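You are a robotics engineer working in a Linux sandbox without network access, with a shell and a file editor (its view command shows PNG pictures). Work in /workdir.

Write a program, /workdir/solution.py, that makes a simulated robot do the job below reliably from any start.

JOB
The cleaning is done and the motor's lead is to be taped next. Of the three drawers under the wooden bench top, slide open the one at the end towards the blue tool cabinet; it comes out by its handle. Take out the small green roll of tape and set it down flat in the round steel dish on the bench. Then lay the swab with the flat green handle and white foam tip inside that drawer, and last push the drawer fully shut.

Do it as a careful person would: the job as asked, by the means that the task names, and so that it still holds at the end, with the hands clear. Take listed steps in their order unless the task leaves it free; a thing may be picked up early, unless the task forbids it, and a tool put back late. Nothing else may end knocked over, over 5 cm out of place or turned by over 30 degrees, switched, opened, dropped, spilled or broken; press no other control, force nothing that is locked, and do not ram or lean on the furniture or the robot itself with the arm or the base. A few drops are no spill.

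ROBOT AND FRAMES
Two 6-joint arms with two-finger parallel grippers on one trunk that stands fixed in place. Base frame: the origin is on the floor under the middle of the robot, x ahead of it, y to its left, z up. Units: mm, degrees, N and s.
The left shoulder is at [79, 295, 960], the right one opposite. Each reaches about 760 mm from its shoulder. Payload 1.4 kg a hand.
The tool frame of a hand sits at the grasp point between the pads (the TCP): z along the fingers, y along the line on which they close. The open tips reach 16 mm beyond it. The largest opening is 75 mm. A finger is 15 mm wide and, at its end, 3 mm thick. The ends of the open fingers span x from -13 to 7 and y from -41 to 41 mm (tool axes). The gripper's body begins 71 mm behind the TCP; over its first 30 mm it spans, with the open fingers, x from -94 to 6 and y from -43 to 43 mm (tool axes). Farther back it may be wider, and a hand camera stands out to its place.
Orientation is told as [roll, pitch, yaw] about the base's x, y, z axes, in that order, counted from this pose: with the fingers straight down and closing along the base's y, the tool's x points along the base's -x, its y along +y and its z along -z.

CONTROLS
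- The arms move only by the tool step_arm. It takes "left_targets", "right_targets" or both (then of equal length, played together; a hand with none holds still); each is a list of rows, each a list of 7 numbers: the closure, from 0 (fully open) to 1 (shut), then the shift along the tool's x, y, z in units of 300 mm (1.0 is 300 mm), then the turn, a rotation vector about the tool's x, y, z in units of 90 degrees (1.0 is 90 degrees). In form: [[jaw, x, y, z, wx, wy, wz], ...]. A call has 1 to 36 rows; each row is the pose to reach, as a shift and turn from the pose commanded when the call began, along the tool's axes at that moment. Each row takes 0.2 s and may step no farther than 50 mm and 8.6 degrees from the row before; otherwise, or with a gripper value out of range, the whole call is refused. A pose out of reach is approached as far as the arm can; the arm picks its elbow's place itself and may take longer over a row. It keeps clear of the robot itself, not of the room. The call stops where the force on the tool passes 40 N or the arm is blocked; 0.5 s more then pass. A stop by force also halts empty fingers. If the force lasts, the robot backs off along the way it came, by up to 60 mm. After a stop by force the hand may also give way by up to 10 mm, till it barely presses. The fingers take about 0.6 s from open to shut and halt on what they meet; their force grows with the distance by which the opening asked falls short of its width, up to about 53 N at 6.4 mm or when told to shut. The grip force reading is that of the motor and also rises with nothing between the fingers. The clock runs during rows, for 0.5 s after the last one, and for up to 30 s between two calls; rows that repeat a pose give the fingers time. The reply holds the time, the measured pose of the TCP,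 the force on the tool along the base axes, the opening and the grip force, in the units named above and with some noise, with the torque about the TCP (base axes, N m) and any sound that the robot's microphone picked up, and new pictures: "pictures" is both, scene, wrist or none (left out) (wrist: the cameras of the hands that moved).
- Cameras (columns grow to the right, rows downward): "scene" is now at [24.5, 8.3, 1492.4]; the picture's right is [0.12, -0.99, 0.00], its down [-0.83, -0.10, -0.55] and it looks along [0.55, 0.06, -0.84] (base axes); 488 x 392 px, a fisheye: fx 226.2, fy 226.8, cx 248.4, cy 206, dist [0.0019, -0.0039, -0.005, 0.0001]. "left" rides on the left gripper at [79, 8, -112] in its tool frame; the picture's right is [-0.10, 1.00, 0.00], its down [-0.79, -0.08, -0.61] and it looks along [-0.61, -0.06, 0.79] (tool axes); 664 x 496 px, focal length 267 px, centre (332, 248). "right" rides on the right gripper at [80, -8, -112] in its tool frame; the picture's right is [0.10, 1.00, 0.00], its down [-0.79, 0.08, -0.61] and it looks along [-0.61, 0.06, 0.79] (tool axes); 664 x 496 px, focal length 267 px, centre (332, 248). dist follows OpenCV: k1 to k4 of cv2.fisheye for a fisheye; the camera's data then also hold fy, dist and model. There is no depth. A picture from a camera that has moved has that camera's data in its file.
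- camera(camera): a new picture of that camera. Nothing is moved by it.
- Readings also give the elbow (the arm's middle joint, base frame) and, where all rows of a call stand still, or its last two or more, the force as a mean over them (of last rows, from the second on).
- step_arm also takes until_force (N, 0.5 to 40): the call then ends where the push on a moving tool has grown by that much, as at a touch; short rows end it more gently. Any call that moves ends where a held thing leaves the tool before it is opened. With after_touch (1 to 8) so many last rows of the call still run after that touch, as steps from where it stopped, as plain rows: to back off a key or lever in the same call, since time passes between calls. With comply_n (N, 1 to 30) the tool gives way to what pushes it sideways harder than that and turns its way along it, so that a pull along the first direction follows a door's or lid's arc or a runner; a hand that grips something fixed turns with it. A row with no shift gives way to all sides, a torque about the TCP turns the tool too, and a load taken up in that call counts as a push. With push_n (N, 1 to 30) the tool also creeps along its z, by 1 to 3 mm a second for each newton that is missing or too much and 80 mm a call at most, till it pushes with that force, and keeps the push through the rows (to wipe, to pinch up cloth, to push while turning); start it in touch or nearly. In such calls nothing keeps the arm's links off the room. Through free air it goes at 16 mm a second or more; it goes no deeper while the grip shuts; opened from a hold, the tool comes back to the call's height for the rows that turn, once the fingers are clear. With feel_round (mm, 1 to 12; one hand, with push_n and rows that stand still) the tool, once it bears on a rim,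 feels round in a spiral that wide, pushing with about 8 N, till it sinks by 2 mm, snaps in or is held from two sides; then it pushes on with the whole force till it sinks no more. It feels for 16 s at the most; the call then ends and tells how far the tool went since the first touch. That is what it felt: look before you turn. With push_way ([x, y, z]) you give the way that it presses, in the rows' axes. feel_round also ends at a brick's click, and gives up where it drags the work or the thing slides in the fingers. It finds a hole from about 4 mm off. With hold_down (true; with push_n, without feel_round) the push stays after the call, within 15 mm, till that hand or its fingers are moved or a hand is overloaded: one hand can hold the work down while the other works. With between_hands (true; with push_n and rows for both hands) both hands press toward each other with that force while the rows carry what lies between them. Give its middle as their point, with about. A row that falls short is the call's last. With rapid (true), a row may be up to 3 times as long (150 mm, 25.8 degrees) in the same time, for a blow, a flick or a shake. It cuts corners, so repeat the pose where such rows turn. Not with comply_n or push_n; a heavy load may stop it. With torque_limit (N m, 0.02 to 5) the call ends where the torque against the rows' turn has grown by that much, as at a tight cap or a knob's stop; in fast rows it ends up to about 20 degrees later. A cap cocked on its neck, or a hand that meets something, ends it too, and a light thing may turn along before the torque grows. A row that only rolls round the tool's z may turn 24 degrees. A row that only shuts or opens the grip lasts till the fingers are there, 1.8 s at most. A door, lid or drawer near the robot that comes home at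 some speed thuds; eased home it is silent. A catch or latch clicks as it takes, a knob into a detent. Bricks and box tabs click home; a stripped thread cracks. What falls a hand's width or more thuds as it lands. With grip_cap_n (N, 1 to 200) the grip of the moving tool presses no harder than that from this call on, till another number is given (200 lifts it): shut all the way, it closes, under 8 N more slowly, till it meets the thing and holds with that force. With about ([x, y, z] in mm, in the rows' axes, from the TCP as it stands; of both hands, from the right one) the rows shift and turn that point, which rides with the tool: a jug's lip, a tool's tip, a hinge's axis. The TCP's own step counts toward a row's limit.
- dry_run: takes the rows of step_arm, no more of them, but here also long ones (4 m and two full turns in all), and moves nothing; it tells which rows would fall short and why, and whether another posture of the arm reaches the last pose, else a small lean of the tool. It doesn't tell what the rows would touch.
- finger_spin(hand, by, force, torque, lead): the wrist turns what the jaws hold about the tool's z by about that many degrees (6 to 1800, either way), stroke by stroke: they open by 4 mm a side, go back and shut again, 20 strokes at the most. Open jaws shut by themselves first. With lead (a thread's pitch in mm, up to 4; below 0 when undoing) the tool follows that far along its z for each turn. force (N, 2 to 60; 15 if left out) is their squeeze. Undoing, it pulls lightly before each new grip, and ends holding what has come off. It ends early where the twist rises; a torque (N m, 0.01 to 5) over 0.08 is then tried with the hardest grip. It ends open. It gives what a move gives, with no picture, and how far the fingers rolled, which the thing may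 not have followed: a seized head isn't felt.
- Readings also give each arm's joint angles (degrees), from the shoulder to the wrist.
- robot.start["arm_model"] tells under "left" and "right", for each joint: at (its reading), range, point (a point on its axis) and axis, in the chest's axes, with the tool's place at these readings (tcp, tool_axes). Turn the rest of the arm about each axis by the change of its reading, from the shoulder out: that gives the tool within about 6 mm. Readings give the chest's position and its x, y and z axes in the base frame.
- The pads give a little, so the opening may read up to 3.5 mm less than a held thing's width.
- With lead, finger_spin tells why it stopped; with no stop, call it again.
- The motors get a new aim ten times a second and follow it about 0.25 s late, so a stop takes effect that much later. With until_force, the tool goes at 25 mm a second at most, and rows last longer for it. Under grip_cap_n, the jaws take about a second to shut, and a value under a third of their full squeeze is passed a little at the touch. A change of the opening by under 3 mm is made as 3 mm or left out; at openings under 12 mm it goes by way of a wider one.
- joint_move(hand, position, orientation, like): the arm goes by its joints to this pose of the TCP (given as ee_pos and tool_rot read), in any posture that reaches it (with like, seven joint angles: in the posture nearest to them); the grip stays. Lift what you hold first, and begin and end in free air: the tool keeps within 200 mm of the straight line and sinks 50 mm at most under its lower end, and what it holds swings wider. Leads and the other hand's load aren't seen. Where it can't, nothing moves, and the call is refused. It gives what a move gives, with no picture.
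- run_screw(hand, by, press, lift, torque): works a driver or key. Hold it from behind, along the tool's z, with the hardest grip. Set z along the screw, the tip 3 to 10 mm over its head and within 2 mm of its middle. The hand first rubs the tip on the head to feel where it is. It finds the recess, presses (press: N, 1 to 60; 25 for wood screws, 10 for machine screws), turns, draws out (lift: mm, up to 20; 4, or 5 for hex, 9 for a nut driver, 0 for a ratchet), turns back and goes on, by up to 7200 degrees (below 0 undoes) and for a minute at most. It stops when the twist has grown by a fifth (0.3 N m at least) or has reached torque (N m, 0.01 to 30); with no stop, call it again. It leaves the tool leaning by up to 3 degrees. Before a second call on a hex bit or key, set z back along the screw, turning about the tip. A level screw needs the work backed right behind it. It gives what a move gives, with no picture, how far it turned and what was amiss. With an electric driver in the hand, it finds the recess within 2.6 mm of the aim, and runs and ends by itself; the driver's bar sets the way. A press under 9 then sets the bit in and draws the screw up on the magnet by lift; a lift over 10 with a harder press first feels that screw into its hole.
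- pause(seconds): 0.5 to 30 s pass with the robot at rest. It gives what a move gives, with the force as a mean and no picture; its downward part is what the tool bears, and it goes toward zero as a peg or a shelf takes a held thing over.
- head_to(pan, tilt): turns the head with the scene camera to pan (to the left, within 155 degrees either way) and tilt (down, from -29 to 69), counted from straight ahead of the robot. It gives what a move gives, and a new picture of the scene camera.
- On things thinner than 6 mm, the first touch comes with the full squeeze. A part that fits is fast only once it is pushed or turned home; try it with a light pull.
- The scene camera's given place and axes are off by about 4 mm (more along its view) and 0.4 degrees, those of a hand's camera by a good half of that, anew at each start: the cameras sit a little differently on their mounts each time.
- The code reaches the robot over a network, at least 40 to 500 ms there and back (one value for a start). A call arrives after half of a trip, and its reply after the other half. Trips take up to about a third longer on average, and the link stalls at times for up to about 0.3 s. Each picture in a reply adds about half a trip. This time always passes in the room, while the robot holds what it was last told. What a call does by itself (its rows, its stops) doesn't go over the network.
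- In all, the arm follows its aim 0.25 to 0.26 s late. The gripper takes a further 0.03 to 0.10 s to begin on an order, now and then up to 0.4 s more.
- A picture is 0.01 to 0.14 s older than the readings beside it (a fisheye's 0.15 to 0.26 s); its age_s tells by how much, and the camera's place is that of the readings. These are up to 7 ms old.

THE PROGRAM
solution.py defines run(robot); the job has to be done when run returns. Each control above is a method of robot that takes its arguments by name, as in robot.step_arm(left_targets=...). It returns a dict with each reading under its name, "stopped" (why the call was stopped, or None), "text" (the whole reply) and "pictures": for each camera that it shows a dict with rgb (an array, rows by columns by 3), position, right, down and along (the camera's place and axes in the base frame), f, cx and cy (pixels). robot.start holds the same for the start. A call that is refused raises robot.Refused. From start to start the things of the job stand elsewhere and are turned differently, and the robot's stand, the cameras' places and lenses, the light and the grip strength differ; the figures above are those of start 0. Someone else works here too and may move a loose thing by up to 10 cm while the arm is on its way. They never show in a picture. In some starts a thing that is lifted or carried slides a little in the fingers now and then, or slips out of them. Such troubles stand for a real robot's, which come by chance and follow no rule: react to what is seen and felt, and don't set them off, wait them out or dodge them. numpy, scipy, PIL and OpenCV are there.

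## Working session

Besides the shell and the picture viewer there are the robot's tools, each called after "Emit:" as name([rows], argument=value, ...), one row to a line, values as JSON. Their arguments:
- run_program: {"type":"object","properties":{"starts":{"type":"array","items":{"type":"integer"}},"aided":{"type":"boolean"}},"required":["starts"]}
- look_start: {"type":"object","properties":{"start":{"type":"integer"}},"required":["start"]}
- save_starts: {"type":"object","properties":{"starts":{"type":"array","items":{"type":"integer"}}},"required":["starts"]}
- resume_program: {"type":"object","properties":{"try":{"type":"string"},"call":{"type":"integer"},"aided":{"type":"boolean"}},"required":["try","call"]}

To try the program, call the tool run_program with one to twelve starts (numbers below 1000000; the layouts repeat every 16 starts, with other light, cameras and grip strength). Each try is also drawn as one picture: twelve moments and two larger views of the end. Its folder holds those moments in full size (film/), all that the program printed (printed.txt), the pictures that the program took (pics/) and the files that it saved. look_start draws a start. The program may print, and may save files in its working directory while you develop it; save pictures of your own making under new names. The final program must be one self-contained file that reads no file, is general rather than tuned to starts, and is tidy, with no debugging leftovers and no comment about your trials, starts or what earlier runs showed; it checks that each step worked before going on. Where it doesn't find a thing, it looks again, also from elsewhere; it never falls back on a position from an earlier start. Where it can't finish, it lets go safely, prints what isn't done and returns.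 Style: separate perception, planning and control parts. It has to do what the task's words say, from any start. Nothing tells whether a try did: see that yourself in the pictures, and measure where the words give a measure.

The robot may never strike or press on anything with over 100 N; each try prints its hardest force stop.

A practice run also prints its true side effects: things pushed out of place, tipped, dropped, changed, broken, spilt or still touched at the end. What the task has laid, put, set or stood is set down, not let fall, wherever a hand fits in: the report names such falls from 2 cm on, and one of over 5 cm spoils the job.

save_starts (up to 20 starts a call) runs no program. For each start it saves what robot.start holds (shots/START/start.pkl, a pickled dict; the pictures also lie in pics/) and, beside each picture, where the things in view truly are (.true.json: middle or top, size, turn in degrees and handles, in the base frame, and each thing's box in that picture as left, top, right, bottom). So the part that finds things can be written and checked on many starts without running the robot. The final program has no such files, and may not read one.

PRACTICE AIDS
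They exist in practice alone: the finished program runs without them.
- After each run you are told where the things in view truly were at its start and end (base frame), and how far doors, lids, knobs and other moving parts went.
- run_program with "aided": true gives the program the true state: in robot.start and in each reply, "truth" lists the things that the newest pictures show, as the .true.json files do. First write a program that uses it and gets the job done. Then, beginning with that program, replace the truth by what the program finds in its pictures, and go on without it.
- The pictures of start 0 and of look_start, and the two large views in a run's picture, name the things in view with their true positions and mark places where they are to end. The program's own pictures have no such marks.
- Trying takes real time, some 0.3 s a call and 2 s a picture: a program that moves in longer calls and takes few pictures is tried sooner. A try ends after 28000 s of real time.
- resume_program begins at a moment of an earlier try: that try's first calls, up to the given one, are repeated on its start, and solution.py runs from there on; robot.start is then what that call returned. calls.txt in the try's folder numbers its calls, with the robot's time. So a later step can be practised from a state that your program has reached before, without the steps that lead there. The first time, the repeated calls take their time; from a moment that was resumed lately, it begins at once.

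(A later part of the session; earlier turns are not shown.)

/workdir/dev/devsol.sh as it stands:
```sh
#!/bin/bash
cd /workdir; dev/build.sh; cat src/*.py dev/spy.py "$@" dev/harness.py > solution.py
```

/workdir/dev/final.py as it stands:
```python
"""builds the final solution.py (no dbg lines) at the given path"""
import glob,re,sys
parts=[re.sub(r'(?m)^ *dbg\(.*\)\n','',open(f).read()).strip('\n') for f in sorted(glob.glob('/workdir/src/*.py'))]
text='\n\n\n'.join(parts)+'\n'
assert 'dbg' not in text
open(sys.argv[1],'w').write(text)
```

```bash
cd /workdir; cat src/60_job.py
```

```text
# ======================================================================================
# The job
# ======================================================================================

AJAR = 40.0
SEEN_GAP = 2.5      # the most that a shut drawer may seem to stand out
FELT_GAP = 7.0      # the same if it was also felt to shut


@dataclass(frozen=True)
class Grip:
    """A thing in a hand: its pose in the tool frame, and where and how it was taken."""
    hold: Pose
    station: Station
    shift: np.ndarray
    skew: np.ndarray

    @property
    def thing(self):
        return self.station.thing

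    @property
    def balls(self):
        return np.c_[self.hold.place(self.thing.balls[:, :3]), self.thing.balls[:, 3]]


class Job:
    """What is known of the room, and the steps of the job."""

    def __init__(self, robot):
        self.robot = robot
        self.troubles = (Setback, robot.Refused, ValueError)    # the last: no data to fit or choose from
        self.arms = {side: Arm(robot, side) for side in SIDES}
        self.camera_errors = {side: camera_error(robot.start["pictures"][side], arm.pose)
                              for side, arm in self.arms.items()}
        dbg("CAMERAS", self.camera_errors)
        self.cast = np.zeros(3)
        self.head_shift = np.zeros(3)   # by which what the head sees is corrected
        self.bench = None
        self.opened = 0.0
        self.clutter = ()           # that of the bench top comes first, then that of the drawer
        self.decoys = []            # places of what looked like the tape while the drawer was shut
        self.dish = None
        self.mishaps = ()
        self.grip = None
        self.settings = 0           # tries to set the held thing down, since it was taken
        self.tried = []             # places at which a thing was sought in vain
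        self.lost_at = []           # where the hand was when a thing slipped out of it
        self.retakes = 0            # tries left to pick it up and set it down, should it fall into place
        self.glimpse = None         # the tape's pose, if a close look showed it not lying flat
        self.lies_badly = False     # a close look showed the tape in the dish, but not flat
        self.home_push = 15.0       # grows with each try to shut the drawer
        self.shut_sight = None      # the stroke of the hand that saw the drawer shut, and what it saw

    # ---------------------------------------------------------------- moving about

    @property
    def world(self):
        return World({side: arm.posture for side, arm in self.arms.items()}, self.bench, self.opened,
                     self.clutter, self.dish, self.mishaps)

    def go(self, arm, posture):
        """Moves an arm to a posture on a clear way, with what it holds."""
        load = self.grip.balls if self.grip and arm.is_loaded else None
        opening = max(arm.opening, arm.opening_asked)
        for margin in (32.0, 16.0):
            path = Router(self.world, arm.side, opening, load, margin).route(arm.posture, posture)
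            if path is not None:
                return arm.travel(path)
        raise Setback(f"the {arm.side} arm has no clear way")

    def park(self, azimuth=130.0):
        """Draws both arms in and aside, out of the head's view."""
        for arm in self.arms.values():
            arm.back_out()
        for side, arm in self.arms.items():
            if np.abs(arm.posture - parked(side, azimuth)).max() > 6.0:
                self.go(arm, parked(side, azimuth))

    def insist(self, step, tries):
        """Repeats a step until it tells that its aim is met."""
        reason = "the step does not come to an end"
        for _ in range(tries):
            try:
                if step():
                    return
            except self.troubles as trouble:
                reason = str(trouble)
        raise Setback(reason)

    def withdraw(self):
        """Sets down what a hand still holds and draws the arms in, as far as that can be done."""
        with suppress(*self.troubles):
            if self.holder():
                self.put_back(self.holder())
        with suppress(*self.troubles):
            if self.holder():
                self.lower_and_release(self.holder(), self.holder().pose.shifted(-150.0 * UP), 150.0)
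        with suppress(*self.troubles):
            self.park()

    # ---------------------------------------------------------------- looking

    def head_picture(self, pan, tilt):
        return self.robot.head_to(pan=float(pan), tilt=float(tilt))["pictures"]["scene"]

    def head_view(self, picture):
        return scene_view(picture, self.cast, self.world.postures, self.head_shift)

    def hand_picture(self, arm):
        picture = arm.picture()
        error = arm.pose.axes @ self.camera_errors[arm.side]
        return {**picture, "position": picture["position"] - error}

    def hand_view(self, arm):
        return hand_view(self.hand_picture(arm), arm.pose, arm.opening)

    def survey(self):
        """Finds the bench, and at which of its ends the blue cabinet stands."""
        views = []
        for azimuth, pans in ((130.0, (0, 75, -75)), (60.0, (150, -150)), (95.0, (-40, 40, 115, -115))):
            self.park(azimuth)
            pictures = [self.head_picture(pan, 45) for pan in pans]
            self.cast = self.cast if views else colour_cast(pictures)
            views += [self.head_view(picture) for picture in pictures]
            bench = find_bench(views)
            cabinet = bench and find_cabinet(views, bench)
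            if cabinet is not None:
                self.bench = sharpen_bench(views, bench_towards(bench, cabinet))
                self.clutter = (bench_clutter(views, self.bench),)
                likenesses = find_likenesses(TAPE, views, self.bench, strictness=0.6)
                self.decoys = [pose.position for pose in likenesses]
                dbg("DECOYS", self.decoys)
                return True
        raise Setback("the bench or the blue cabinet is not to be seen")

    def vantage_views(self):
        """Views of the work place: from the head, with the arms here and there, then from the hands."""
        pan = heading_of(self.bench.to_base([-50.0 * self.bench.end, 60.0, 0.0]))
        for azimuth, aside in ((130.0, 0.0), (130.0, 35.0), (130.0, -35.0), (90.0, 0.0)):
            self.park(azimuth)
            yield self.head_view(self.head_picture(pan + aside, 55))
        places = self.bench.to_base([[0.0, 130.0 - self.opened, DRAWER_FLOOR], [0.0, 200.0, BENCH_TOP],
                                     [-250.0 * self.bench.end, 200.0, BENCH_TOP]])
        for place in [*self.lost_at, *places]:
            self.park()
            lookout = plan_lookout(self.world, place)
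            if lookout:
                arm = self.arms[lookout[0]]
                self.go(arm, lookout[1])
                yield self.hand_view(arm).hide_horizon()

    def locate(self, thing):
        """Finds a thing and the dish anew, with all that lies around them."""
        def tries_at(pose):
            return sum(radial_distance(pose.position, place) < 30.0 for place in self.tried)

        views, found, dish = [], [self.glimpse] if self.glimpse else [], None
        self.glimpse = None
        for view in self.vantage_views():
            views.append(view)
            if len(views) == 1:
                self.opened = find_opening(view, self.bench, self.opened) or self.opened
                dbg("OPENED", self.opened)
            dish = dish or find_dish([view], self.bench)
            self.dish = dish.position if dish else self.dish
            decoys = self.decoys if thing is TAPE else [self.dish]
            found += find_thing(thing, view, self.bench, self.opened, decoys)
            if min(map(tries_at, found), default=2) < 2 and (dish or thing is not TAPE):
                break
        if self.lost_at and not found:      # it may have landed on its edge
            found = sorted(find_thing(thing, views[0], self.bench, self.opened, decoys, 0.2),
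                           key=lambda pose: radial_distance(pose.position, self.lost_at[0]))
        if not found or self.dish is None:
            raise Setback(f"the {'dish' if found else thing.name} is not to be seen")
        pose = min(found, key=tries_at)
        patches = (bench_clutter(views, self.bench).without([self.dish], DISH_RADIUS + 36.0),
                   *drawer_clutter(views, self.bench, self.opened))
        self.clutter = tuple(patch.without(pose.place(thing.balls[:, :3]), 26.0) for patch in patches)
        return pose

    def is_in_place(self, thing, pose):
        if thing is TAPE:
            return radial_distance(pose.position, self.dish) < TAPE_RADIUS and not self.lies_badly
        return pose.position[2] < DRAWER_RIM

    # ---------------------------------------------------------------- the drawer

    def sight_handle(self, stroke):
        """Brings a hand before the handle; tells by how much that lies off for this hand."""
        arm = self.arms[stroke.side]
        look = stroke.pose(self.bench, self.opened).backed(look_distance(self.opened))
        self.park()
        arm.opening_asked = FULL_OPENING
        self.go(arm, posture_for(arm.side, look))
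        arm.reach(look, within=4.0, height_within=8.0)
        handle = Pose(self.bench.handle(self.opened), self.bench.axes)
        seen = sight(self.hand_view(arm), arm.pose, front_outline, Sighting(handle), spin=1.0)
        if seen is None:
            raise Setback("the drawer's handle is not where it should be")
        dbg("HANDLE", (seen.pose.position - handle.position) @ self.bench.axes, rotation_vector(seen.skew))
        return seen.pose.position - handle.position

    def grip_handle(self, stroke):
        """Sights the handle, feels its way onto it and grips it."""
        arm, shift = self.arms[stroke.side], self.sight_handle(stroke)
        self.shut_sight = self.shut_sight or (stroke, shift)
        aim = stroke.pose(self.bench, self.opened).shifted(shift)
        arm.opening_asked = HANDLE_OPENING
        arm.reach(aim.backed(HANDLE_BACK_OFF), within=2.5)
        arm.way_out = [aim.backed(HANDLE_BACK_OFF)]
        arm.reach(aim.backed(20.0), within=4.0)
        for force in (16.0, 20.0, 24.0):
            if (aim.position - arm.pose.position) @ aim.axes[:, 2] > 1.0:
                arm.press(arm.lead(aim.backed(-3.0)), force)
        arm.set_opening(0.0)
        return arm

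    def slide_drawer(self, stroke):
        """Slides the drawer by its handle to the stroke's goal; tells whether it was felt to shut.

        An arm that would be stretched at home leaves the last of the way to another grip."""
        self.mishaps += (stroke.shut,)
        arm, inward = self.grip_handle(stroke), self.bench.inward
        home, felt_shut = arm.pose.shifted(self.opened * inward), False
        try:
            brisk = np.clip(stroke.goal, min(self.opened, AJAR), max(self.opened, *TRAVELS))
            self.drag(arm, home.shifted(-brisk * inward))
            if stroke.goal == FULL_TRAVEL:
                arm.press(arm.command.shifted(-36.0 * inward), 18.0, 1.4)
            elif not stroke.goal and (self.opened < 2 * AJAR or room_at(arm.side, home) > 8.0):
                felt_shut = self.ease_home(arm, home)
        finally:
            self.opened = max((home.position - arm.pose.position) @ inward, 0.0)
            if felt_shut:       # a light push keeps the opening fingers from drawing it out again
                arm.press(arm.pose.shifted(12.0 * inward), 30.0, 1.4)
            else:
                arm.ease_off()
            arm.set_opening(HANDLE_OPENING)
            arm.way_out = [arm.pose.backed(HANDLE_BACK_OFF).shifted(4.0 * UP)]
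        return felt_shut

    def drag(self, arm, goal):
        """Takes the gripped drawer along, checking that it follows."""
        for _ in range(5):
            if not arm.grips(2 * HANDLE_RADIUS):
                raise Setback("the fingers do not hold the drawer's handle")
            left = (goal.position - arm.pose.position) @ self.bench.inward
            if abs(left) < 8.0:
                return
            stop = goal.shifted((np.clip(left, -110, 110) - left) * self.bench.inward)
            arm.slide(arm.lead(stop), 15.0)
        if abs(left) > 50.0:
            raise Setback("the drawer sticks")

    def ease_home(self, arm, home):
        """Presses on slowly, harder each time; tells whether the drawer stands firm, about at home."""
        inward, least = self.bench.inward, self.home_push
        self.home_push = min(least + 4.0, 23.0)
        for force in np.minimum(least + 3.0 * np.arange(6), 29.0):
            before = arm.pose
            is_firm = arm.press(arm.command.shifted(50.0 * inward), float(force), 1.4)
            gained, left = np.diff([before.position, arm.pose.position, home.position], axis=0) @ inward
            if force > least and gained < 1.0 and left < 10.0:
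                return is_firm
        return False

    def open_drawer(self):
        """Pulls the drawer out. Where head and hand differ about its place, it is taken between."""
        self.move_drawer(plan_stroke(self.world, TRAVELS))
        stroke, shift = self.shut_sight
        self.head_shift = shift * [0.6, 0.6, 0.0]
        self.bench = replace(self.bench, origin=self.bench.origin + self.head_shift)
        self.shut_sight = stroke, shift - self.head_shift
        return True

    def move_drawer(self, stroke):
        dbg("STROKE", stroke.side, stroke.goal)
        self.clutter = self.clutter[:1]
        self.slide_drawer(stroke)
        self.mishaps = self.mishaps[:-1]

    def shut_drawer(self):
        """Pushes the drawer in; tells whether it is shut, as seen from where it was first seen shut."""
        self.park()
        self.clutter = self.clutter[:1]
        felt_shut = self.slide_drawer(plan_stroke(self.world, [0.0, self.opened / 2]))
        if self.opened > 25.0:
            raise Setback("the drawer is still ajar")
        self.opened = 0.0
        stroke, shift = self.shut_sight
        self.opened = max((shift - self.sight_handle(stroke)) @ self.bench.inward, 0.0)
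        dbg("SHUT", self.opened, felt_shut)
        if self.opened > (FELT_GAP if felt_shut else SEEN_GAP):
            raise Setback("the drawer is still ajar")
        return True

    # ---------------------------------------------------------------- the loose things

    def holder(self):
        """The arm that holds a thing, or None."""
        arm = self.grip and self.arms[self.grip.station.side]
        return arm if arm and arm.is_loaded else None

    def check_hold(self):
        if not self.holder():
            raise Setback(f"the {self.grip.thing.name} slipped out of the fingers")

    def bring(self, thing):
        """Moves a thing one leg towards its place; tells whether it is seen to lie there."""
        if not self.holder():
            if self.grip:
                hand = self.arms[self.grip.station.side].pose
                self.lost_at, self.retakes = [np.append(hand.position[:2], BENCH_TOP)], 4
            self.grip = None
            pose = self.locate(thing)
            dbg("LOCATED", thing.name, pose.position, heading_of(pose.axes[:, 0]), self.dish)
            if self.is_in_place(thing, pose):
                if not self.retakes:
                    return True
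                self.retakes -= 1
            self.park()
            station = plan_taking(self.world, thing, pose)
            stroke = plan_access(self.world, thing, pose, station)
            if stroke:
                self.move_drawer(stroke)
                return False
            self.tried.append(pose.position)
            if station is None:
                raise Setback(f"no arm can take the {thing.name} to its place")
            self.take(pose, station)
        arm = self.holder()
        arm.back_out()
        held = self.grip.thing if thing.is_round else replace(thing, gripped_at=self.grip.hold.position)
        station = Itinerary(self.world, held).setting(arm.side, self.grip.hold)
        self.settings += 1
        if station is None or self.settings > 2:
            self.mishaps += (self.grip.station.tool,)
            self.put_back(arm)
            raise Setback(f"the {arm.side} arm cannot bring the {thing.name} to its place")
        dbg("PUT", station)
        if station.is_goal and thing is TAPE:
            return self.set_in_dish(arm, station)
        self.set_down(arm, station)
        return False

    def sight_thing(self, arm, thing, expected, doubt):
        """A close look at a thing, which may lean a little. A tape that lies otherwise is noted."""
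        view = self.hand_view(arm)
        for lean in (0.0, 14.0):
            seen = sight(view, arm.pose, thing.outline, expected, doubt, thing.spin, lean)
            if seen and -22.0 < seen.pose.position[2] - expected.pose.position[2] < 32.0:
                dbg("SEEN", thing.name, seen.pose.position, heading_of(seen.pose.axes[:, 0]), rotation_vector(seen.skew))
                return seen
        pose = thing.is_round and search_tape(view, expected.pose.position)
        self.glimpse = pose if pose and not thing.lies_flat(pose) else None
        dbg("GLIMPSE", pose and (pose.position, pose.axes[:, 2]))
        raise Setback(f"the {thing.name} is not where it was")

    def take(self, pose, station):
        """Sights a thing from above, comes down on it and grips it."""
        dbg("TAKE", station)
        thing, arm = station.thing, self.arms[station.side]
        arm.opening_asked = thing.opening
        self.go(arm, first_look(self.world, station, pose))
        self.mishaps += (station.tool,)
        seen = self.sight_thing(arm, thing, Sighting(pose), 1.0)
        aim, self.tried = taking_pose(station, pose, seen), []
        arm.reach(hovering(station, aim), within=8.0, height_within=20.0)
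        arm.way_out = [hovering(station, aim)]
        for _ in range(4):
            arm.reach(aim.shifted(station.peek), within=2.0, height_within=6.0)
            seen = self.sight_thing(arm, thing, seen, 0.6)
            aim = taking_pose(station, pose, seen)
            if radial_distance(aim.position + station.peek, arm.pose.position) < 5.0:
                break
        above = aim.shifted(thing.headroom * UP)
        arm.reach(above, within=5.0, height_within=10.0)
        arm.way_out = [hovering(station, aim), above]
        short = arm.lower(aim, beyond=10.0, near=thing.headroom)
        spot = (station.place - pose.position) @ pose.axes
        offset = seen.as_seen_from(arm.pose).relative_to(arm.pose).place(spot)
        dbg("OFFSET", short, offset)
        aside = abs(offset[1] - thing.gripped_at[1])
        if aside > (thing.opening - thing.width) / 2 + 3.0 or (short or 0.0) > thing.rest + 3.0:
            raise Setback(f"the fingers came down beside the {thing.name}")
        if arm.is_borne:
            arm.ease_off()
        arm.set_opening(0.0)
        if not arm.grips(thing.width, thing.widest):
            arm.set_opening(thing.opening)
            raise Setback(f"the fingers missed the {thing.name}")
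        lying = straightened(pose, station)
        tool = Pose(station.place - station.tool.axes @ thing.centred(offset), station.tool.axes)
        self.grip = Grip(lying.relative_to(tool), replace(station, place=lying.position),
                         seen.pose.position - pose.position, seen.skew)
        self.mishaps, self.lost_at, self.lies_badly = self.mishaps[:-1], [], False
        self.settings = self.retakes = 0

    def carry(self, arm, pose):
        self.check_hold()
        self.go(arm, posture_for(arm.side, pose))
        self.check_hold()
        arm.way_out = [arm.pose]

    def put_back(self, arm):
        arm.back_out()
        self.set_down(arm, self.grip.station)

    def set_down(self, arm, station):
        """Sets the held thing down; near where it was taken, the hand is read as much amiss as there."""
        grip = self.grip
        near = np.linalg.norm(station.place - grip.station.place) < 200.0
        shift, skew = (grip.shift, grip.skew) if near else (np.zeros(3), np.eye(3))
        aim = setting_pose(station, grip.hold, shift, skew)
        self.carry(arm, hovering(station, aim))
        self.mishaps += (station.tool,)
        arm.reach(within_reach(arm.side, aim.shifted(STRAIGHT_RISE * UP)), within=4.0, height_within=8.0)
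        arm.way_out.append(arm.pose)
        self.lower_and_release(arm, aim, 30.0)
        self.mishaps = self.mishaps[:-1]

    def lower_and_release(self, arm, aim, doubt):
        """Lowers the held thing until it is borne, which has to be about at the aim, and lets go."""
        self.check_hold()
        short = arm.lower(aim, beyond=doubt + 10.0)
        dbg("LOWERED", short)
        if short is None or short > doubt:
            raise Setback(f"the {self.grip.thing.name} did not come to rest at its place")
        arm.ease_off()
        arm.set_opening(max(self.grip.thing.width, arm.opening) + RELEASE_GAP + 4.0)
        self.grip = None
        arm.back_out()

    def sight_dish(self, arm, expected):
        """The dish, or None; the same picture tells how the tape now sits in the hand."""
        picture, tool = self.hand_picture(arm), arm.pose
        hold = sight_held(hand_view(picture, tool, arm.opening), tool, self.grip.thing, self.grip.hold)
        self.grip = replace(self.grip, hold=hold or self.grip.hold)
        load = self.grip.hold.place(TAPE_SOLID)
        seen = search_dish(hand_view(picture, tool, arm.opening, load), tool, expected)
        dbg("DISH", hold and (hold.position, rotation_vector(tool.axes @ hold.axes)), seen and (seen.pose.position, rotation_vector(seen.skew)))
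        return seen

    def follow_dish(self, seen):
        """Takes up where the dish has been moved to."""
        def from_head():
            return find_dish([self.head_view(self.head_picture(heading_of(self.dish), 50))], self.bench)

        dish = seen.pose if seen else from_head()
        if dish is None:
            self.park()
            dish = from_head()
        if dish is None:
            raise Setback("the dish is not where it was")
        self.dish = np.append(dish.position[:2], BENCH_TOP)

    def set_in_dish(self, arm, station):
        """Sets the tape in the dish, unless that has moved; tells whether it is seen to lie there."""
        seen = Sighting(Pose(self.dish, np.eye(3)))

        def aim():
            return setting_pose(station, self.grip.hold, seen.pose.position - self.dish, seen.skew)

        self.carry(arm, hovering(station, aim()))
        self.mishaps += (station.tool,)
        for look in range(5):
            seen = self.sight_dish(arm, seen)
            if seen is None or radial_distance(seen.pose.position, self.dish) > 40.0:
                arm.back_out()
                self.follow_dish(seen)
                return False
            above = above_dish(station, aim())
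            if look and radial_distance(above.position, arm.pose.position) < 6.0:
                break
            arm.reach(above, within=2.5, height_within=6.0)
        arm.way_out = [hovering(station, aim()), arm.pose]
        self.lower_and_release(arm, aim(), 14.0)
        verdict = tape_in_dish(self.hand_view(arm), arm.pose, seen)
        self.lies_badly = verdict is False
        return bool(verdict)


def run(robot):
    job = Job(robot)
    steps = [("find the drawer", job.survey, 2),
             ("open the drawer", job.open_drawer, 4),
             ("set the tape in the dish", lambda: job.bring(TAPE), 12),
             ("lay the swab in the drawer", lambda: job.bring(SWAB), 12),
             ("shut the drawer", job.shut_drawer, 8)]
    try:
        while steps:
            job.insist(*steps[0][1:])
            steps.pop(0)
        outcome = "Done: the tape is in the dish, and the swab is in the shut drawer."
    except Setback as setback:
        outcome = f"Gave up because {setback}. Not done: {'; '.join(step[0] for step in steps)}."
    job.withdraw()
    print(outcome)
```

```bash
cd /workdir; cp -r src /tmp/src_v24; dev/devsol.sh; cat dev/t67.py; cat dev/spy.py; cat dev/harness.py; cd dev; python3 final.py /tmp/final_v24.py; python3 lint.py /tmp/final_v24.py
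```

```text
import re,glob,sys,numpy as np
def nums(s): return [float(x) for x in re.findall(r'-?\d+\.?\d*(?:e-?\d+)?',s)]
rows={'tape':[],'swab':[]}
for f in sum((glob.glob(f'/workdir/runs/{p}_start*/dbg.txt') for p in sys.argv[1:]),[]):
    name=None
    for l in open(f):
        if l.startswith('TAKE'):
            m=re.match(r'TAKE (\S+)/(\S+) (\w+) t(\S+)',l);t=float(m[4]);other=float(m[1])!=0
        elif l.startswith('SEEN'): name=l.split()[1]
        elif l.startswith('GLIMPSE ('): break
        elif l.startswith('OFFSET') and not other:
            s=l.split()[1];rows[name].append((t,np.nan if s=='None' else float(s),*nums(l[l.index('['):])))
np.set_printoptions(precision=1,suppress=True)
for k,r in rows.items():
    r=np.array(r)
    for lo,hi in ((-30,5),(10,20),(25,35),(40,45),(50,65)):
        s=r[(r[:,0]>=lo)&(r[:,0]<=hi)]
        if len(s): print(k,lo,hi,len(s),'none',np.isnan(s[:,1]).sum(),'mean',np.nanmean(s[:,1:],0),'sd',np.nanstd(s[:,1:],0),'max short',np.nanmax(s[:,1]))

import pickle as _pickle, time as _time
_dbg=open('dbg.txt','w')
def dbg(*a):
    print(*[f'{x.thing.gripped_at[1]}/{x.thing.opening} {x.side} t{x.tilt} h{heading_of(x.tool.axes[:,1])-90:.0f} {x.tool.position} hov{x.hover} peek{x.peek[2]:.0f} goal={x.is_goal} q={posture_for(x.side,x.tool)}' if type(x).__name__=='Station' else round(float(x),2) if isinstance(x,(float,np.floating)) else x for x in a],file=_dbg,flush=True)
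class Spy:
    """dev only: logs calls and keeps pictures"""
    def __init__(s, robot, hide=False):
        s._r=robot; s.start=robot.start; s.Refused=robot.Refused; s.log=[('start',{},robot.start)]; s.n=0; s.tag=''; s.truth={}
        s._t(robot.start)
    def _t(s,r):
        for t in r.get('truth',[]) or []: s.truth[t['name']]=t
    def __getattr__(s,name):
        f=getattr(s._r,name)
        def call(**kw):
            r=f(**kw); s.n+=1; s._t(r)
            if name=='step_arm':
                sd='left' if 'left_targets' in kw else 'right'
                ex={k:v for k,v in kw.items() if not k.endswith('targets') and v!='none'}
                note=[l for l in r['text'].split('\n') if ':' not in l or len(l.split(':')[0])>24 and 'joints allow' not in l or l.startswith(('sound','heard'))]
                dbg(f"#{s.n} t={r['time_s']} {sd[0]} n={len(kw[sd+'_targets'])} p={r[sd+'_ee_pos']} F={r[sd+'_wrist_force']} o={r[sd+'_opening']} g={r[sd+'_finger_force']}",ex or '',r['stopped'] or '',note or '')
            elif name=='pause': dbg(f"#{s.n} pause t={r['time_s']}",r['left_ee_pos'],r['left_wrist_force'],r['right_ee_pos'],r['right_wrist_force'])
            else: dbg(f"#{s.n} {name} {({k:v for k,v in kw.items() if not k.endswith('targets')})}", r['text'][:200] if name=='dry_run' else '')
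            for t in r.get('truth',[]) or []:
                if t['name'] in('insulating tape','foam swab','steel parts dish'): dbg('     T',t['name'],t['centre'],t.get('yaw'),t.get('tilt'))
                if t['name']=='right bench drawer': dbg('     T drawer',t['now'])
            s.log.append((s.tag or name,dict(kw,n=s.n),r))
            return r
        return call
    def save(s):
        _pickle.dump(s.log,open('log.pkl','wb'))

_run=run
def run(robot):
    import traceback
    np.set_printoptions(precision=1,suppress=True,linewidth=220)
    spy=Spy(robot)
    oi=Setback.__init__
    def init(s,*a): dbg('SETBACK',*a);print(f'setback #{spy.n}:',*a);oi(s,*a)
    Setback.__init__=init
    spy.joints=[];osend=Arm.send
    def send(a,poses,**kw):
        q0,c0=a.posture,posture_for(a.side,a.command);r=osend(a,poses,**kw)
        spy.joints.append((spy.n,a.side,q0,c0,a.posture,posture_for(a.side,a.command),r,a.opening_asked,len(poses)));return r
    Arm.send=send
    try: _run(spy)
    except Exception: dbg(traceback.format_exc());print(traceback.format_exc()[-600:])
    finally: spy.save();_pickle.dump(spy.joints,open('joints.pkl','wb'));dbg('CPU',_time.process_time())
unused run
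undefined []
blank runs 0 trailing 0
```

Emit:
run_program(starts=[24,31,20,26,17,23,25,18,21,19,22,28], aided=true)

```text
start 24: the program ran to its end; ended at 459 s after 168 calls; force stops 0; side effects: none; picture: runs/041_start24/film.png
truly, at the start (base frame, mm): right bench drawer middle [678.0, -184.0, 691.0], slid to 0.0 (shut 0.0, open 330.0); steel parts dish middle [775.0, -199.0, 813.0], turned 61.0 degrees; foam swab middle [515.0, -187.0, 806.0], turned -83.0 degrees
truly, at the end (base frame, mm): right bench drawer middle [678.0, -184.0, 691.0], slid to -0.0 (shut 0.0, open 330.0); insulating tape middle [766.0, -201.0, 813.0], turned -59.0 degrees; steel parts dish middle [774.0, -200.0, 813.0], turned 62.0 degrees
truly, parts that move: right bench drawer slides from 0 (shut) to 330 (open) mm: 0 at the start, 0 to 301.4 on the way, -0 at the end; middle bench drawer slides from 0 (shut) to 330 (open) mm: 0 at the start, 0 to 0 on the way, 0 at the end
Done: the tape is in the dish, and the swab is in the shut drawer.

start 31: the program ran to its end; ended at 434 s after 172 calls; force stops 1, the hardest at 40 N; side effects: none; picture: runs/041_start31/film.png
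truly, at the start (base frame, mm): right bench drawer middle [607.0, -114.0, 691.0], slid to 0.0 (shut 0.0, open 330.0); steel parts dish middle [758.0, -107.0, 813.0], turned 26.0 degrees; foam swab middle [548.0, -90.0, 806.0], turned -120.0 degrees; felt oiler middle [605.0, -283.0, 807.0], turned -132.0 degrees; new belt clip middle [675.0, -485.0, 810.0], turned -135.0 degrees
truly, at the end (base frame, mm): right bench drawer middle [607.0, -114.0, 691.0], slid to -0.0 (shut 0.0, open 330.0); insulating tape middle [754.0, -110.0, 813.0], turned -31.0 degrees; steel parts dish middle [755.0, -109.0, 813.0], turned 25.0 degrees
truly, parts that move: right bench drawer slides from 0 (shut) to 330 (open) mm: 0 at the start, 0 to 303.2 on the way, -0 at the end; middle bench drawer slides from 0 (shut) to 330 (open) mm: 0 at the start, 0 to 0 on the way, 0 at the end; motor pulley turns from 0 (shut) to 360 (open) degrees: -0 at the start, -0 to -0 on the way, -0 at the end
Done: the tape is in the dish, and the swab is in the shut drawer.

start 20: the program ran to its end; ended at 339 s after 131 calls; force stops 0; side effects: none; picture: runs/041_start20/film.png
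truly, at the start (base frame, mm): right bench drawer middle [750.0, 254.0, 691.0], slid to 0.0 (shut 0.0, open 330.0); steel parts dish middle [744.0, 482.0, 813.0], turned -162.0 degrees; foam swab middle [708.0, 209.0, 806.0], turned 34.0 degrees; middle bench drawer middle [452.0, 551.0, 691.0], slid to 0.0 (shut 0.0, open 330.0); star screwdriver middle [566.0, 615.0, 813.0], turned 45.0 degrees; sponge middle [378.0, 873.0, 816.0]
truly, at the end (base frame, mm): right bench drawer middle [750.0, 254.0, 691.0], slid to -0.0 (shut 0.0, open 330.0); insulating tape middle [743.0, 479.0, 813.0], turned -27.0 degrees; steel parts dish middle [744.0, 481.0, 813.0], turned -162.0 degrees
truly, parts that move: right bench drawer slides from 0 (shut) to 330 (open) mm: 0 at the start, 0 to 292.8 on the way, -0 at the end; middle bench drawer slides from 0 (shut) to 330 (open) mm: 0 at the start, 0 to 0 on the way, 0 at the end; left bench drawer slides from 0 (shut) to 330 (open) mm: 0 at the start, 0 to 0 on the way, 0 at the end
Done: the tape is in the dish, and the swab is in the shut drawer.

start 26: the program ran to its end; ended at 343 s after 124 calls; force stops 0; side effects: none; picture: runs/041_start26/film.png
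truly, at the start (base frame, mm): right bench drawer middle [750.0, 254.0, 691.0], slid to 0.0 (shut 0.0, open 330.0); steel parts dish middle [713.0, 496.0, 813.0], turned 20.0 degrees; foam swab middle [611.0, 389.0, 806.0], turned -66.0 degrees; middle bench drawer middle [452.0, 551.0, 691.0], slid to 0.0 (shut 0.0, open 330.0)
truly, at the end (base frame, mm): right bench drawer middle [750.0, 254.0, 691.0], slid to -0.0 (shut 0.0, open 330.0); insulating tape middle [720.0, 497.0, 813.0], turned 165.0 degrees; steel parts dish middle [713.0, 496.0, 813.0], turned 20.0 degrees
truly, parts that move: right bench drawer slides from 0 (shut) to 330 (open) mm: 0 at the start, 0 to 294.4 on the way, -0 at the end; middle bench drawer slides from 0 (shut) to 330 (open) mm: 0 at the start, 0 to 0 on the way, 0 at the end; volts dial turns from 0 (shut) to 240 (open) degrees: 0 at the start, 0 to 0 on the way, 0 at the end; left bench drawer slides from 0 (shut) to 330 (open) mm: 0 at the start, 0 to 0 on the way, 0 at the end
Done: the tape is in the dish, and the swab is in the shut drawer.

start 17: the program ran to its end; ended at 346 s after 135 calls; force stops 0; side effects: none; picture: runs/041_start17/film.png
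truly, at the start (base frame, mm): right bench drawer middle [607.0, 99.0, 691.0], slid to 0.0 (shut 0.0, open 330.0); steel parts dish middle [709.0, 69.0, 813.0], turned -128.0 degrees; foam swab middle [416.0, -4.0, 806.0], turned -179.0 degrees; felt oiler middle [543.0, -133.0, 807.0], turned -132.0 degrees; new belt clip middle [675.0, -273.0, 810.0], turned -135.0 degrees
truly, at the end (base frame, mm): right bench drawer middle [607.0, 99.0, 691.0], slid to -0.0 (shut 0.0, open 330.0); insulating tape middle [721.0, 65.0, 813.0], turned -32.0 degrees; steel parts dish middle [709.0, 69.0, 813.0], turned -128.0 degrees
truly, parts that move: right bench drawer slides from 0 (shut) to 330 (open) mm: 0 at the start, 0 to 296.5 on the way, -0 at the end; middle bench drawer slides from 0 (shut) to 330 (open) mm: 0 at the start, 0 to 0 on the way, 0 at the end
Done: the tape is in the dish, and the swab is in the shut drawer.

start 23: the program ran to its end; ended at 492 s after 193 calls; force stops 0; side effects: none; picture: runs/041_start23/film.png
truly, at the start (base frame, mm): right bench drawer middle [821.0, 183.0, 691.0], slid to 0.0 (shut 0.0, open 330.0); steel parts dish middle [693.0, 357.0, 813.0], turned 142.0 degrees; foam swab middle [573.0, 418.0, 806.0], turned -123.0 degrees; middle bench drawer middle [523.0, 481.0, 691.0], slid to 0.0 (shut 0.0, open 330.0)
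truly, at the end (base frame, mm): right bench drawer middle [821.0, 183.0, 691.0], slid to -0.0 (shut 0.0, open 330.0); insulating tape middle [698.0, 355.0, 813.0], turned 25.0 degrees; steel parts dish middle [693.0, 357.0, 813.0], turned 142.0 degrees
truly, parts that move: right bench drawer slides from 0 (shut) to 330 (open) mm: 0 at the start, 0 to 330 on the way, -0 at the end; middle bench drawer slides from 0 (shut) to 330 (open) mm: 0 at the start, 0 to 0 on the way, 0 at the end; motor pulley turns from 0 (shut) to 360 (open) degrees: -0 at the start, -0 to -0 on the way, -0 at the end; left bench drawer slides from 0 (shut) to 330 (open) mm: 0 at the start, 0 to 0 on the way, 0 at the end; tester power switch turns from -12 (shut) to 12 (open) degrees: -12 at the start, -12 to -12 on the way, -12 at the end; volts dial turns from 0 (shut) to 240 (open) degrees: 0 at the start, 0 to 0 on the way, 0 at the end
Done: the tape is in the dish, and the swab is in the shut drawer.

start 25: the program ran to its end; ended at 485 s after 192 calls; force stops 0; side effects: none; picture: runs/041_start25/film.png
truly, at the start (base frame, mm): right bench drawer middle [821.0, 41.0, 691.0], slid to 0.0 (shut 0.0, open 330.0); foam swab middle [525.0, 237.0, 806.0], turned 153.0 degrees
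truly, at the end (base frame, mm): right bench drawer middle [821.0, 41.0, 691.0], slid to 0.0 (shut 0.0, open 330.0); insulating tape middle [731.0, 166.0, 813.0], turned -45.0 degrees; steel parts dish middle [725.0, 167.0, 813.0], turned 41.0 degrees; foam swab middle [863.0, -61.0, 674.0], turned 151.0 degrees
truly, parts that move: right bench drawer slides from 0 (shut) to 330 (open) mm: 0 at the start, 0 to 305.2 on the way, 0 at the end; middle bench drawer slides from 0 (shut) to 330 (open) mm: 0 at the start, 0 to 0 on the way, 0 at the end; left bench drawer slides from 0 (shut) to 330 (open) mm: 0 at the start, 0 to 0 on the way, 0 at the end
Done: the tape is in the dish, and the swab is in the shut drawer.

start 18: the program ran to its end; ended at 329 s after 124 calls; force stops 0; side effects: none; picture: runs/041_start18/film.png
truly, at the start (base frame, mm): right bench drawer middle [678.0, -114.0, 691.0], slid to 0.0 (shut 0.0, open 330.0); steel parts dish middle [660.0, -36.0, 813.0], turned -147.0 degrees; foam swab middle [565.0, -174.0, 806.0], turned 41.0 degrees
truly, at the end (base frame, mm): right bench drawer middle [678.0, -114.0, 691.0], slid to -0.0 (shut 0.0, open 330.0); insulating tape middle [670.0, -36.0, 813.0], turned 172.0 degrees; steel parts dish middle [660.0, -36.0, 813.0], turned -147.0 degrees
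truly, parts that move: right bench drawer slides from 0 (shut) to 330 (open) mm: 0 at the start, 0 to 302.5 on the way, -0 at the end; middle bench drawer slides from 0 (shut) to 330 (open) mm: 0 at the start, 0 to 0 on the way, 0 at the end
Done: the tape is in the dish, and the swab is in the shut drawer.

start 21: the program ran to its end; ended at 395 s after 138 calls; force stops 0; side effects: none; picture: runs/041_start21/film.png
truly, at the start (base frame, mm): right bench drawer middle [607.0, -43.0, 691.0], slid to 0.0 (shut 0.0, open 330.0); steel parts dish middle [668.0, -143.0, 813.0], turned 52.0 degrees; foam swab middle [466.0, -181.0, 806.0], turned -129.0 degrees; felt oiler middle [533.0, -284.0, 807.0], turned -132.0 degrees; new belt clip middle [675.0, -414.0, 810.0], turned -135.0 degrees
truly, at the end (base frame, mm): right bench drawer middle [607.0, -43.0, 691.0], slid to -0.0 (shut 0.0, open 330.0); insulating tape middle [675.0, -142.0, 813.0], turned 32.0 degrees; steel parts dish middle [668.0, -143.0, 813.0], turned 52.0 degrees
truly, parts that move: right bench drawer slides from 0 (shut) to 330 (open) mm: 0 at the start, 0 to 302.1 on the way, -0 at the end; middle bench drawer slides from 0 (shut) to 330 (open) mm: 0 at the start, 0 to 0 on the way, 0 at the end; spray bottle trigger turns from 0 (shut) to 20 (open) degrees: -0 at the start, -0 to -0 on the way, -0 at the end
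Done: the tape is in the dish, and the swab is in the shut drawer.

start 19: the program ran to its end; ended at 317 s after 128 calls; force stops 0; side effects: none; picture: runs/041_start19/film.png
truly, at the start (base frame, mm): right bench drawer middle [715.0, 148.0, 691.0], slid to 0.0 (shut 0.0, open 330.0); steel parts dish middle [650.0, 396.0, 813.0], turned -54.0 degrees; foam swab middle [430.0, 236.0, 806.0], turned 114.0 degrees; star screwdriver middle [531.0, 509.0, 813.0], turned 45.0 degrees; middle bench drawer middle [417.0, 445.0, 691.0], slid to 0.0 (shut 0.0, open 330.0); sponge middle [343.0, 767.0, 816.0]; left bench drawer middle [119.0, 743.0, 691.0], slid to 0.0 (shut 0.0, open 330.0)
truly, at the end (base frame, mm): right bench drawer middle [715.0, 148.0, 691.0], slid to -0.0 (shut 0.0, open 330.0); insulating tape middle [663.0, 397.0, 813.0], turned -128.0 degrees; steel parts dish middle [650.0, 396.0, 813.0], turned -54.0 degrees; foam swab middle [735.0, 135.0, 674.0], turned 74.0 degrees; left bench drawer middle [119.0, 743.0, 691.0], slid to 0.0 (shut 0.0, open 330.0)
truly, parts that move: right bench drawer slides from 0 (shut) to 330 (open) mm: 0 at the start, 0 to 308.5 on the way, -0 at the end; middle bench drawer slides from 0 (shut) to 330 (open) mm: 0 at the start, 0 to 0 on the way, 0 at the end; left bench drawer slides from 0 (shut) to 330 (open) mm: 0 at the start, 0 to 0 on the way, 0 at the end; volts dial turns from 0 (shut) to 240 (open) degrees: 0 at the start, 0 to 0 on the way, 0 at the end
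Done: the tape is in the dish, and the swab is in the shut drawer.

start 22: the program ran to its end; ended at 337 s after 132 calls; force stops 1, the hardest at 40 N; side effects: none; picture: runs/041_start22/film.png
truly, at the start (base frame, mm): right bench drawer middle [501.0, 610.0, 691.0], slid to 0.0 (shut 0.0, open 330.0); steel parts dish middle [206.0, 627.0, 813.0], turned -12.0 degrees; foam swab middle [307.0, 497.0, 806.0], turned 11.0 degrees; star screwdriver middle [116.0, 735.0, 813.0], turned 90.0 degrees; middle bench drawer middle [80.0, 610.0, 691.0], slid to 0.0 (shut 0.0, open 330.0); felt oiler middle [426.0, 728.0, 807.0], turned 3.0 degrees; carriage motor middle [110.0, 955.0, 859.0], turned 0.0 degrees
truly, at the end (base frame, mm): right bench drawer middle [501.0, 610.0, 691.0], slid to -0.0 (shut 0.0, open 330.0); insulating tape middle [205.0, 629.0, 813.0], turned -102.0 degrees; steel parts dish middle [206.0, 627.0, 813.0], turned -12.0 degrees; middle bench drawer middle [80.0, 610.0, 691.0], slid to 0.0 (shut 0.0, open 330.0); left bench drawer middle [-341.0, 610.0, 691.0], slid to 0.0 (shut 0.0, open 330.0)
truly, parts that move: right bench drawer slides from 0 (shut) to 330 (open) mm: 0 at the start, 0 to 292.5 on the way, -0 at the end; middle bench drawer slides from 0 (shut) to 330 (open) mm: 0 at the start, 0 to 0 on the way, 0 at the end; left bench drawer slides from 0 (shut) to 330 (open) mm: 0 at the start, 0 to 0 on the way, 0 at the end; motor pulley turns from 0 (shut) to 360 (open) degrees: -0 at the start, -0 to -0 on the way, -0 at the end
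setback #71: the swab is not where it was
Done: the tape is in the dish, and the swab is in the shut drawer.

start 28: the program ran to its end; ended at 355 s after 122 calls; force stops 0; side effects: none; picture: runs/041_start28/film.png
truly, at the start (base frame, mm): right bench drawer middle [678.0, -43.0, 691.0], slid to 0.0 (shut 0.0, open 330.0); steel parts dish middle [680.0, -141.0, 813.0], turned 133.0 degrees; foam swab middle [528.0, -110.0, 806.0], turned -138.0 degrees; felt oiler middle [612.0, -276.0, 807.0], turned -132.0 degrees
truly, at the end (base frame, mm): right bench drawer middle [678.0, -43.0, 691.0], slid to -0.0 (shut 0.0, open 330.0); insulating tape middle [691.0, -140.0, 813.0], turned 34.0 degrees; steel parts dish middle [680.0, -141.0, 813.0], turned 133.0 degrees
truly, parts that move: right bench drawer slides from 0 (shut) to 330 (open) mm: 0 at the start, 0 to 281.9 on the way, -0 at the end
Done: the tape is in the dish, and the swab is in the shut drawer.
```

```bash
cd /workdir; python3 dev/t67.py 041; python3 dev/t67.py '03[45689]' 040; for s in 31 22; do echo == $s; grep -n -i -B8 -A6 "force" runs/041_start$s/dbg.txt | grep -v "until_force" | grep -v "     T" | cut -c1-260 | head -10; grep -n "passed\|stopped\|40 N" runs/041_start$s/dbg.txt | cut -c1-300; done; grep -h "LOWERED" runs/041_start*/dbg.txt | tr '\n' ' '
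```

```text
tape -30 5 3 none 0 mean [-7.9  2.  -0.1  1.7] sd [0.7 2.6 3.6 0.7] max short -6.91
tape 10 20 2 none 0 mean [-1.6 -0.8  1.7  7.1] sd [0.4 0.2 1.6 0.4] max short -1.24
tape 25 35 4 none 0 mean [-4.5 -0.4 -2.   3.6] sd [0.6 2.3 4.3 1.2] max short -3.57
tape 40 45 4 none 0 mean [-0.6  0.5  0.8  7.9] sd [4.3 3.4 2.5 3.5] max short 6.87
tape 50 65 2 none 0 mean [-1.   1.2  0.8  6. ] sd [0.6 0.9 1.5 2.2] max short -0.41
swab -30 5 4 none 0 mean [-2.3  0.3 -0.2  8.6] sd [0.6 1.  0.7 0.5] max short -1.47
swab 10 20 5 none 0 mean [-0.7 -0.1 -0.8 11. ] sd [0.7 1.3 1.2 0.5] max short 0.39
swab 25 35 1 none 0 mean [ 1.8  1.4 -0.7 13.9] sd [0. 0. 0. 0.] max short 1.82
swab 40 45 2 none 0 mean [-1.4  1.   0.8 10.6] sd [1.2 0.7 0.5 1. ] max short -0.15
swab 50 65 1 none 0 mean [-2.   1.9 -0.3  8.7] sd [0. 0. 0. 0.] max short -2.02
tape -30 5 14 none 0 mean [ 0.3 -1.9  1.1  9.4] sd [8.5 2.5 2.3 8.5] max short 29.12
tape 10 20 4 none 0 mean [1.7 0.8 0.9 9.8] sd [0.6 1.7 1.6 1. ] max short 2.59
tape 25 35 22 none 0 mean [0.2 1.9 0.2 7.7] sd [1.6 2.2 2.4 2.1] max short 3.04
tape 40 45 14 none 0 mean [1.3 2.8 0.  7.8] sd [2.8 2.1 2.3 3.2] max short 8.45
tape 50 65 5 none 0 mean [1.  1.7 0.5 8.1] sd [0.6 1.8 1.2 2.2] max short 2.02
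swab -30 5 13 none 0 mean [-3.1  0.2  0.1  7.9] sd [1.5 1.4 1.2 1.4] max short -0.25
swab 10 20 12 none 0 mean [-0.2 -0.3 -0.  11.5] sd [2.8 1.2 0.8 2.8] max short 7.15
swab 25 35 10 none 0 mean [ 0.9  1.3 -0.1 12.9] sd [2.5 1.5 1.3 2.1] max short 8.08
swab 40 45 24 none 0 mean [-0.7  1.5  0.  11.1] sd [1.2 1.2 1.3 1. ] max short 2.1
swab 50 65 2 none 0 mean [ 0.8  4.3  0.5 10.1] sd [0.8 0.4 0.8 0.5] max short 1.56
== 31
64-#15 t=41.2 l n=4 p=[467.2, 27.9, 717.1] F=[-0.2, 1.7, 4.4] o=44.0 g=0.1   
68-#16 t=42.0 l n=1 p=[462.5, 31.8, 709.6] F=[1.7, -0.5, 1.0] o=44.0 g=0.1   
76-#18 t=47.6 l n=3 p=[472.1, 6.3, 709.8] F=[-0.3, 1.5, 1.3] o=8.5 g=40.1 {'grip_cap_n': 30.0}  
--
401-#81 t=192.9 r n=2 p=[390.9, -153.5, 822.9] F=[-2.1, -3.3, 6.7] o=74.7 g=0.0   
406:#82 t=193.9 r n=2 p=[392.2, -153.5, 824.1] F=[0.3, -0.6, 0.0] o=75.1 g=0.1  stopped in row 2 (right hand): the force on the tool passed its limit at 40 N (the readings are from after the stop); the commanded pose is now the measured one ['stopped in row 2 
411-OFFSET -0.41 [ 0.3 -0.7  8.2]
412-#83 t=195.8 r n=3 p=[392.2, -153.6, 824.1] F=[1.5, -0.3, 0.4] o=59.6 g=27.7 {'grip_cap_n': 30.0}  
--
791-#153 t=369.9 l n=2 p=[240.0, 248.1, 705.3] F=[-1.1, 1.9, -2.1] o=43.7 g=0.0   
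406:#82 t=193.9 r n=2 p=[392.2, -153.5, 824.1] F=[0.3, -0.6, 0.0] o=75.1 g=0.1  stopped in row 2 (right hand): the force on the tool passed its limit at 40 N (the readings are from after the stop); the commanded pose is now the measured one ['stopped in row 2 (right hand): the force on the tool pass
826:#160 t=393.4 l n=36 p=[465.9, 5.8, 710.3] F=[1.1, 0.3, -0.8] o=9.2 g=34.5 {'until_force': 18.0} stopped in row 13 (left hand): the force on the tool changed by as much as was asked; the commanded pose now lies on the row's line, as far along as the tool got ["stopped in row 13 (left hand): the f
== 22
47-   fit front_outline 0.67 0.8 [-0.2 -0.7  0.3 -1.9 -1.3 -0.2  0.   0.  -0.1]
48-HANDLE [-26.4 -12.4   4.5] [-0.7 -2.6  1.1]
49-#13 t=37.0 l n=2 p=[471.3, 395.1, 722.6] F=[0.4, -1.1, 3.1] o=44.0 g=0.0   
51-#14 t=38.5 l n=4 p=[491.8, 406.5, 720.3] F=[-1.6, -1.2, 0.4] o=44.0 g=0.0   
53-#15 t=39.3 l n=1 p=[484.2, 407.4, 712.1] F=[0.5, -1.1, 0.3] o=44.0 g=0.0   
57-#17 t=44.9 l n=3 p=[505.3, 425.1, 709.3] F=[-2.6, -1.0, 0.6] o=10.0 g=30.5 {'grip_cap_n': 30.0}  
59-#18 t=47.1 l n=8 p=[506.1, 321.1, 709.7] F=[2.1, 3.8, -7.7] o=9.9 g=29.5   
61-#19 t=50.2 l n=12 p=[505.6, 215.9, 708.1] F=[-4.0, 6.5, 3.5] o=9.9 g=30.4   
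--
544-#111 t=264.9 l n=3 p=[487.7, 110.7, 717.5] F=[4.8, -8.8, -6.9] o=44.5 g=0.0   
579:#118 t=292.3 l n=36 p=[500.9, 427.8, 708.2] F=[-1.1, -1.9, 0.8] o=9.8 g=30.2 {'until_force': 18.0} stopped in row 20 (left hand): the force on the tool changed by as much as was asked; the commanded pose now lies on the row's line, as far along as the tool got ["stopped in row 20 (left hand): th
584:#119 t=298.1 l n=36 p=[501.3, 428.5, 708.4] F=[-0.3, -2.0, 0.6] o=9.8 g=30.5 {'until_force': 21.0} stopped in row 25 (left hand): the force on the tool changed by as much as was asked; the commanded pose now lies on the row's line, as far along as the tool got ["stopped in row 25 (left hand): th
594:#121 t=301.5 l n=3 p=[501.2, 431.3, 704.9] F=[0.5, -0.1, -3.4] o=38.8 g=0.3 {'grip_cap_n': 30.0} stopped in row 1 (left hand): the force on the tool passed its limit at 40 N (the readings are from after the stop); the commanded pose is now the measured one ['stopped in row 1 (left hand): the for
LOWERED -4.86 LOWERED -3.21 LOWERED 2.82 LOWERED 0.35 LOWERED -0.73 LOWERED 9.88 LOWERED 2.34 LOWERED 8.37 LOWERED -1.28 LOWERED 5.87 LOWERED -0.51 LOWERED 0.72 LOWERED 8.06 LOWERED 0.2 LOWERED 1.08 LOWERED -0.26 LOWERED -8.0 LOWERED 4.42 LOWERED 6.99 LOWERED 4.49 LOWERED -0.52 LOWERED 1.09 LOWERED 2.34 LOWERED 3.65 LOWERED 1.88 LOWERED 6.46 LOWERED -0.99 LOWERED -3.27 LOWERED 7.06 
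```

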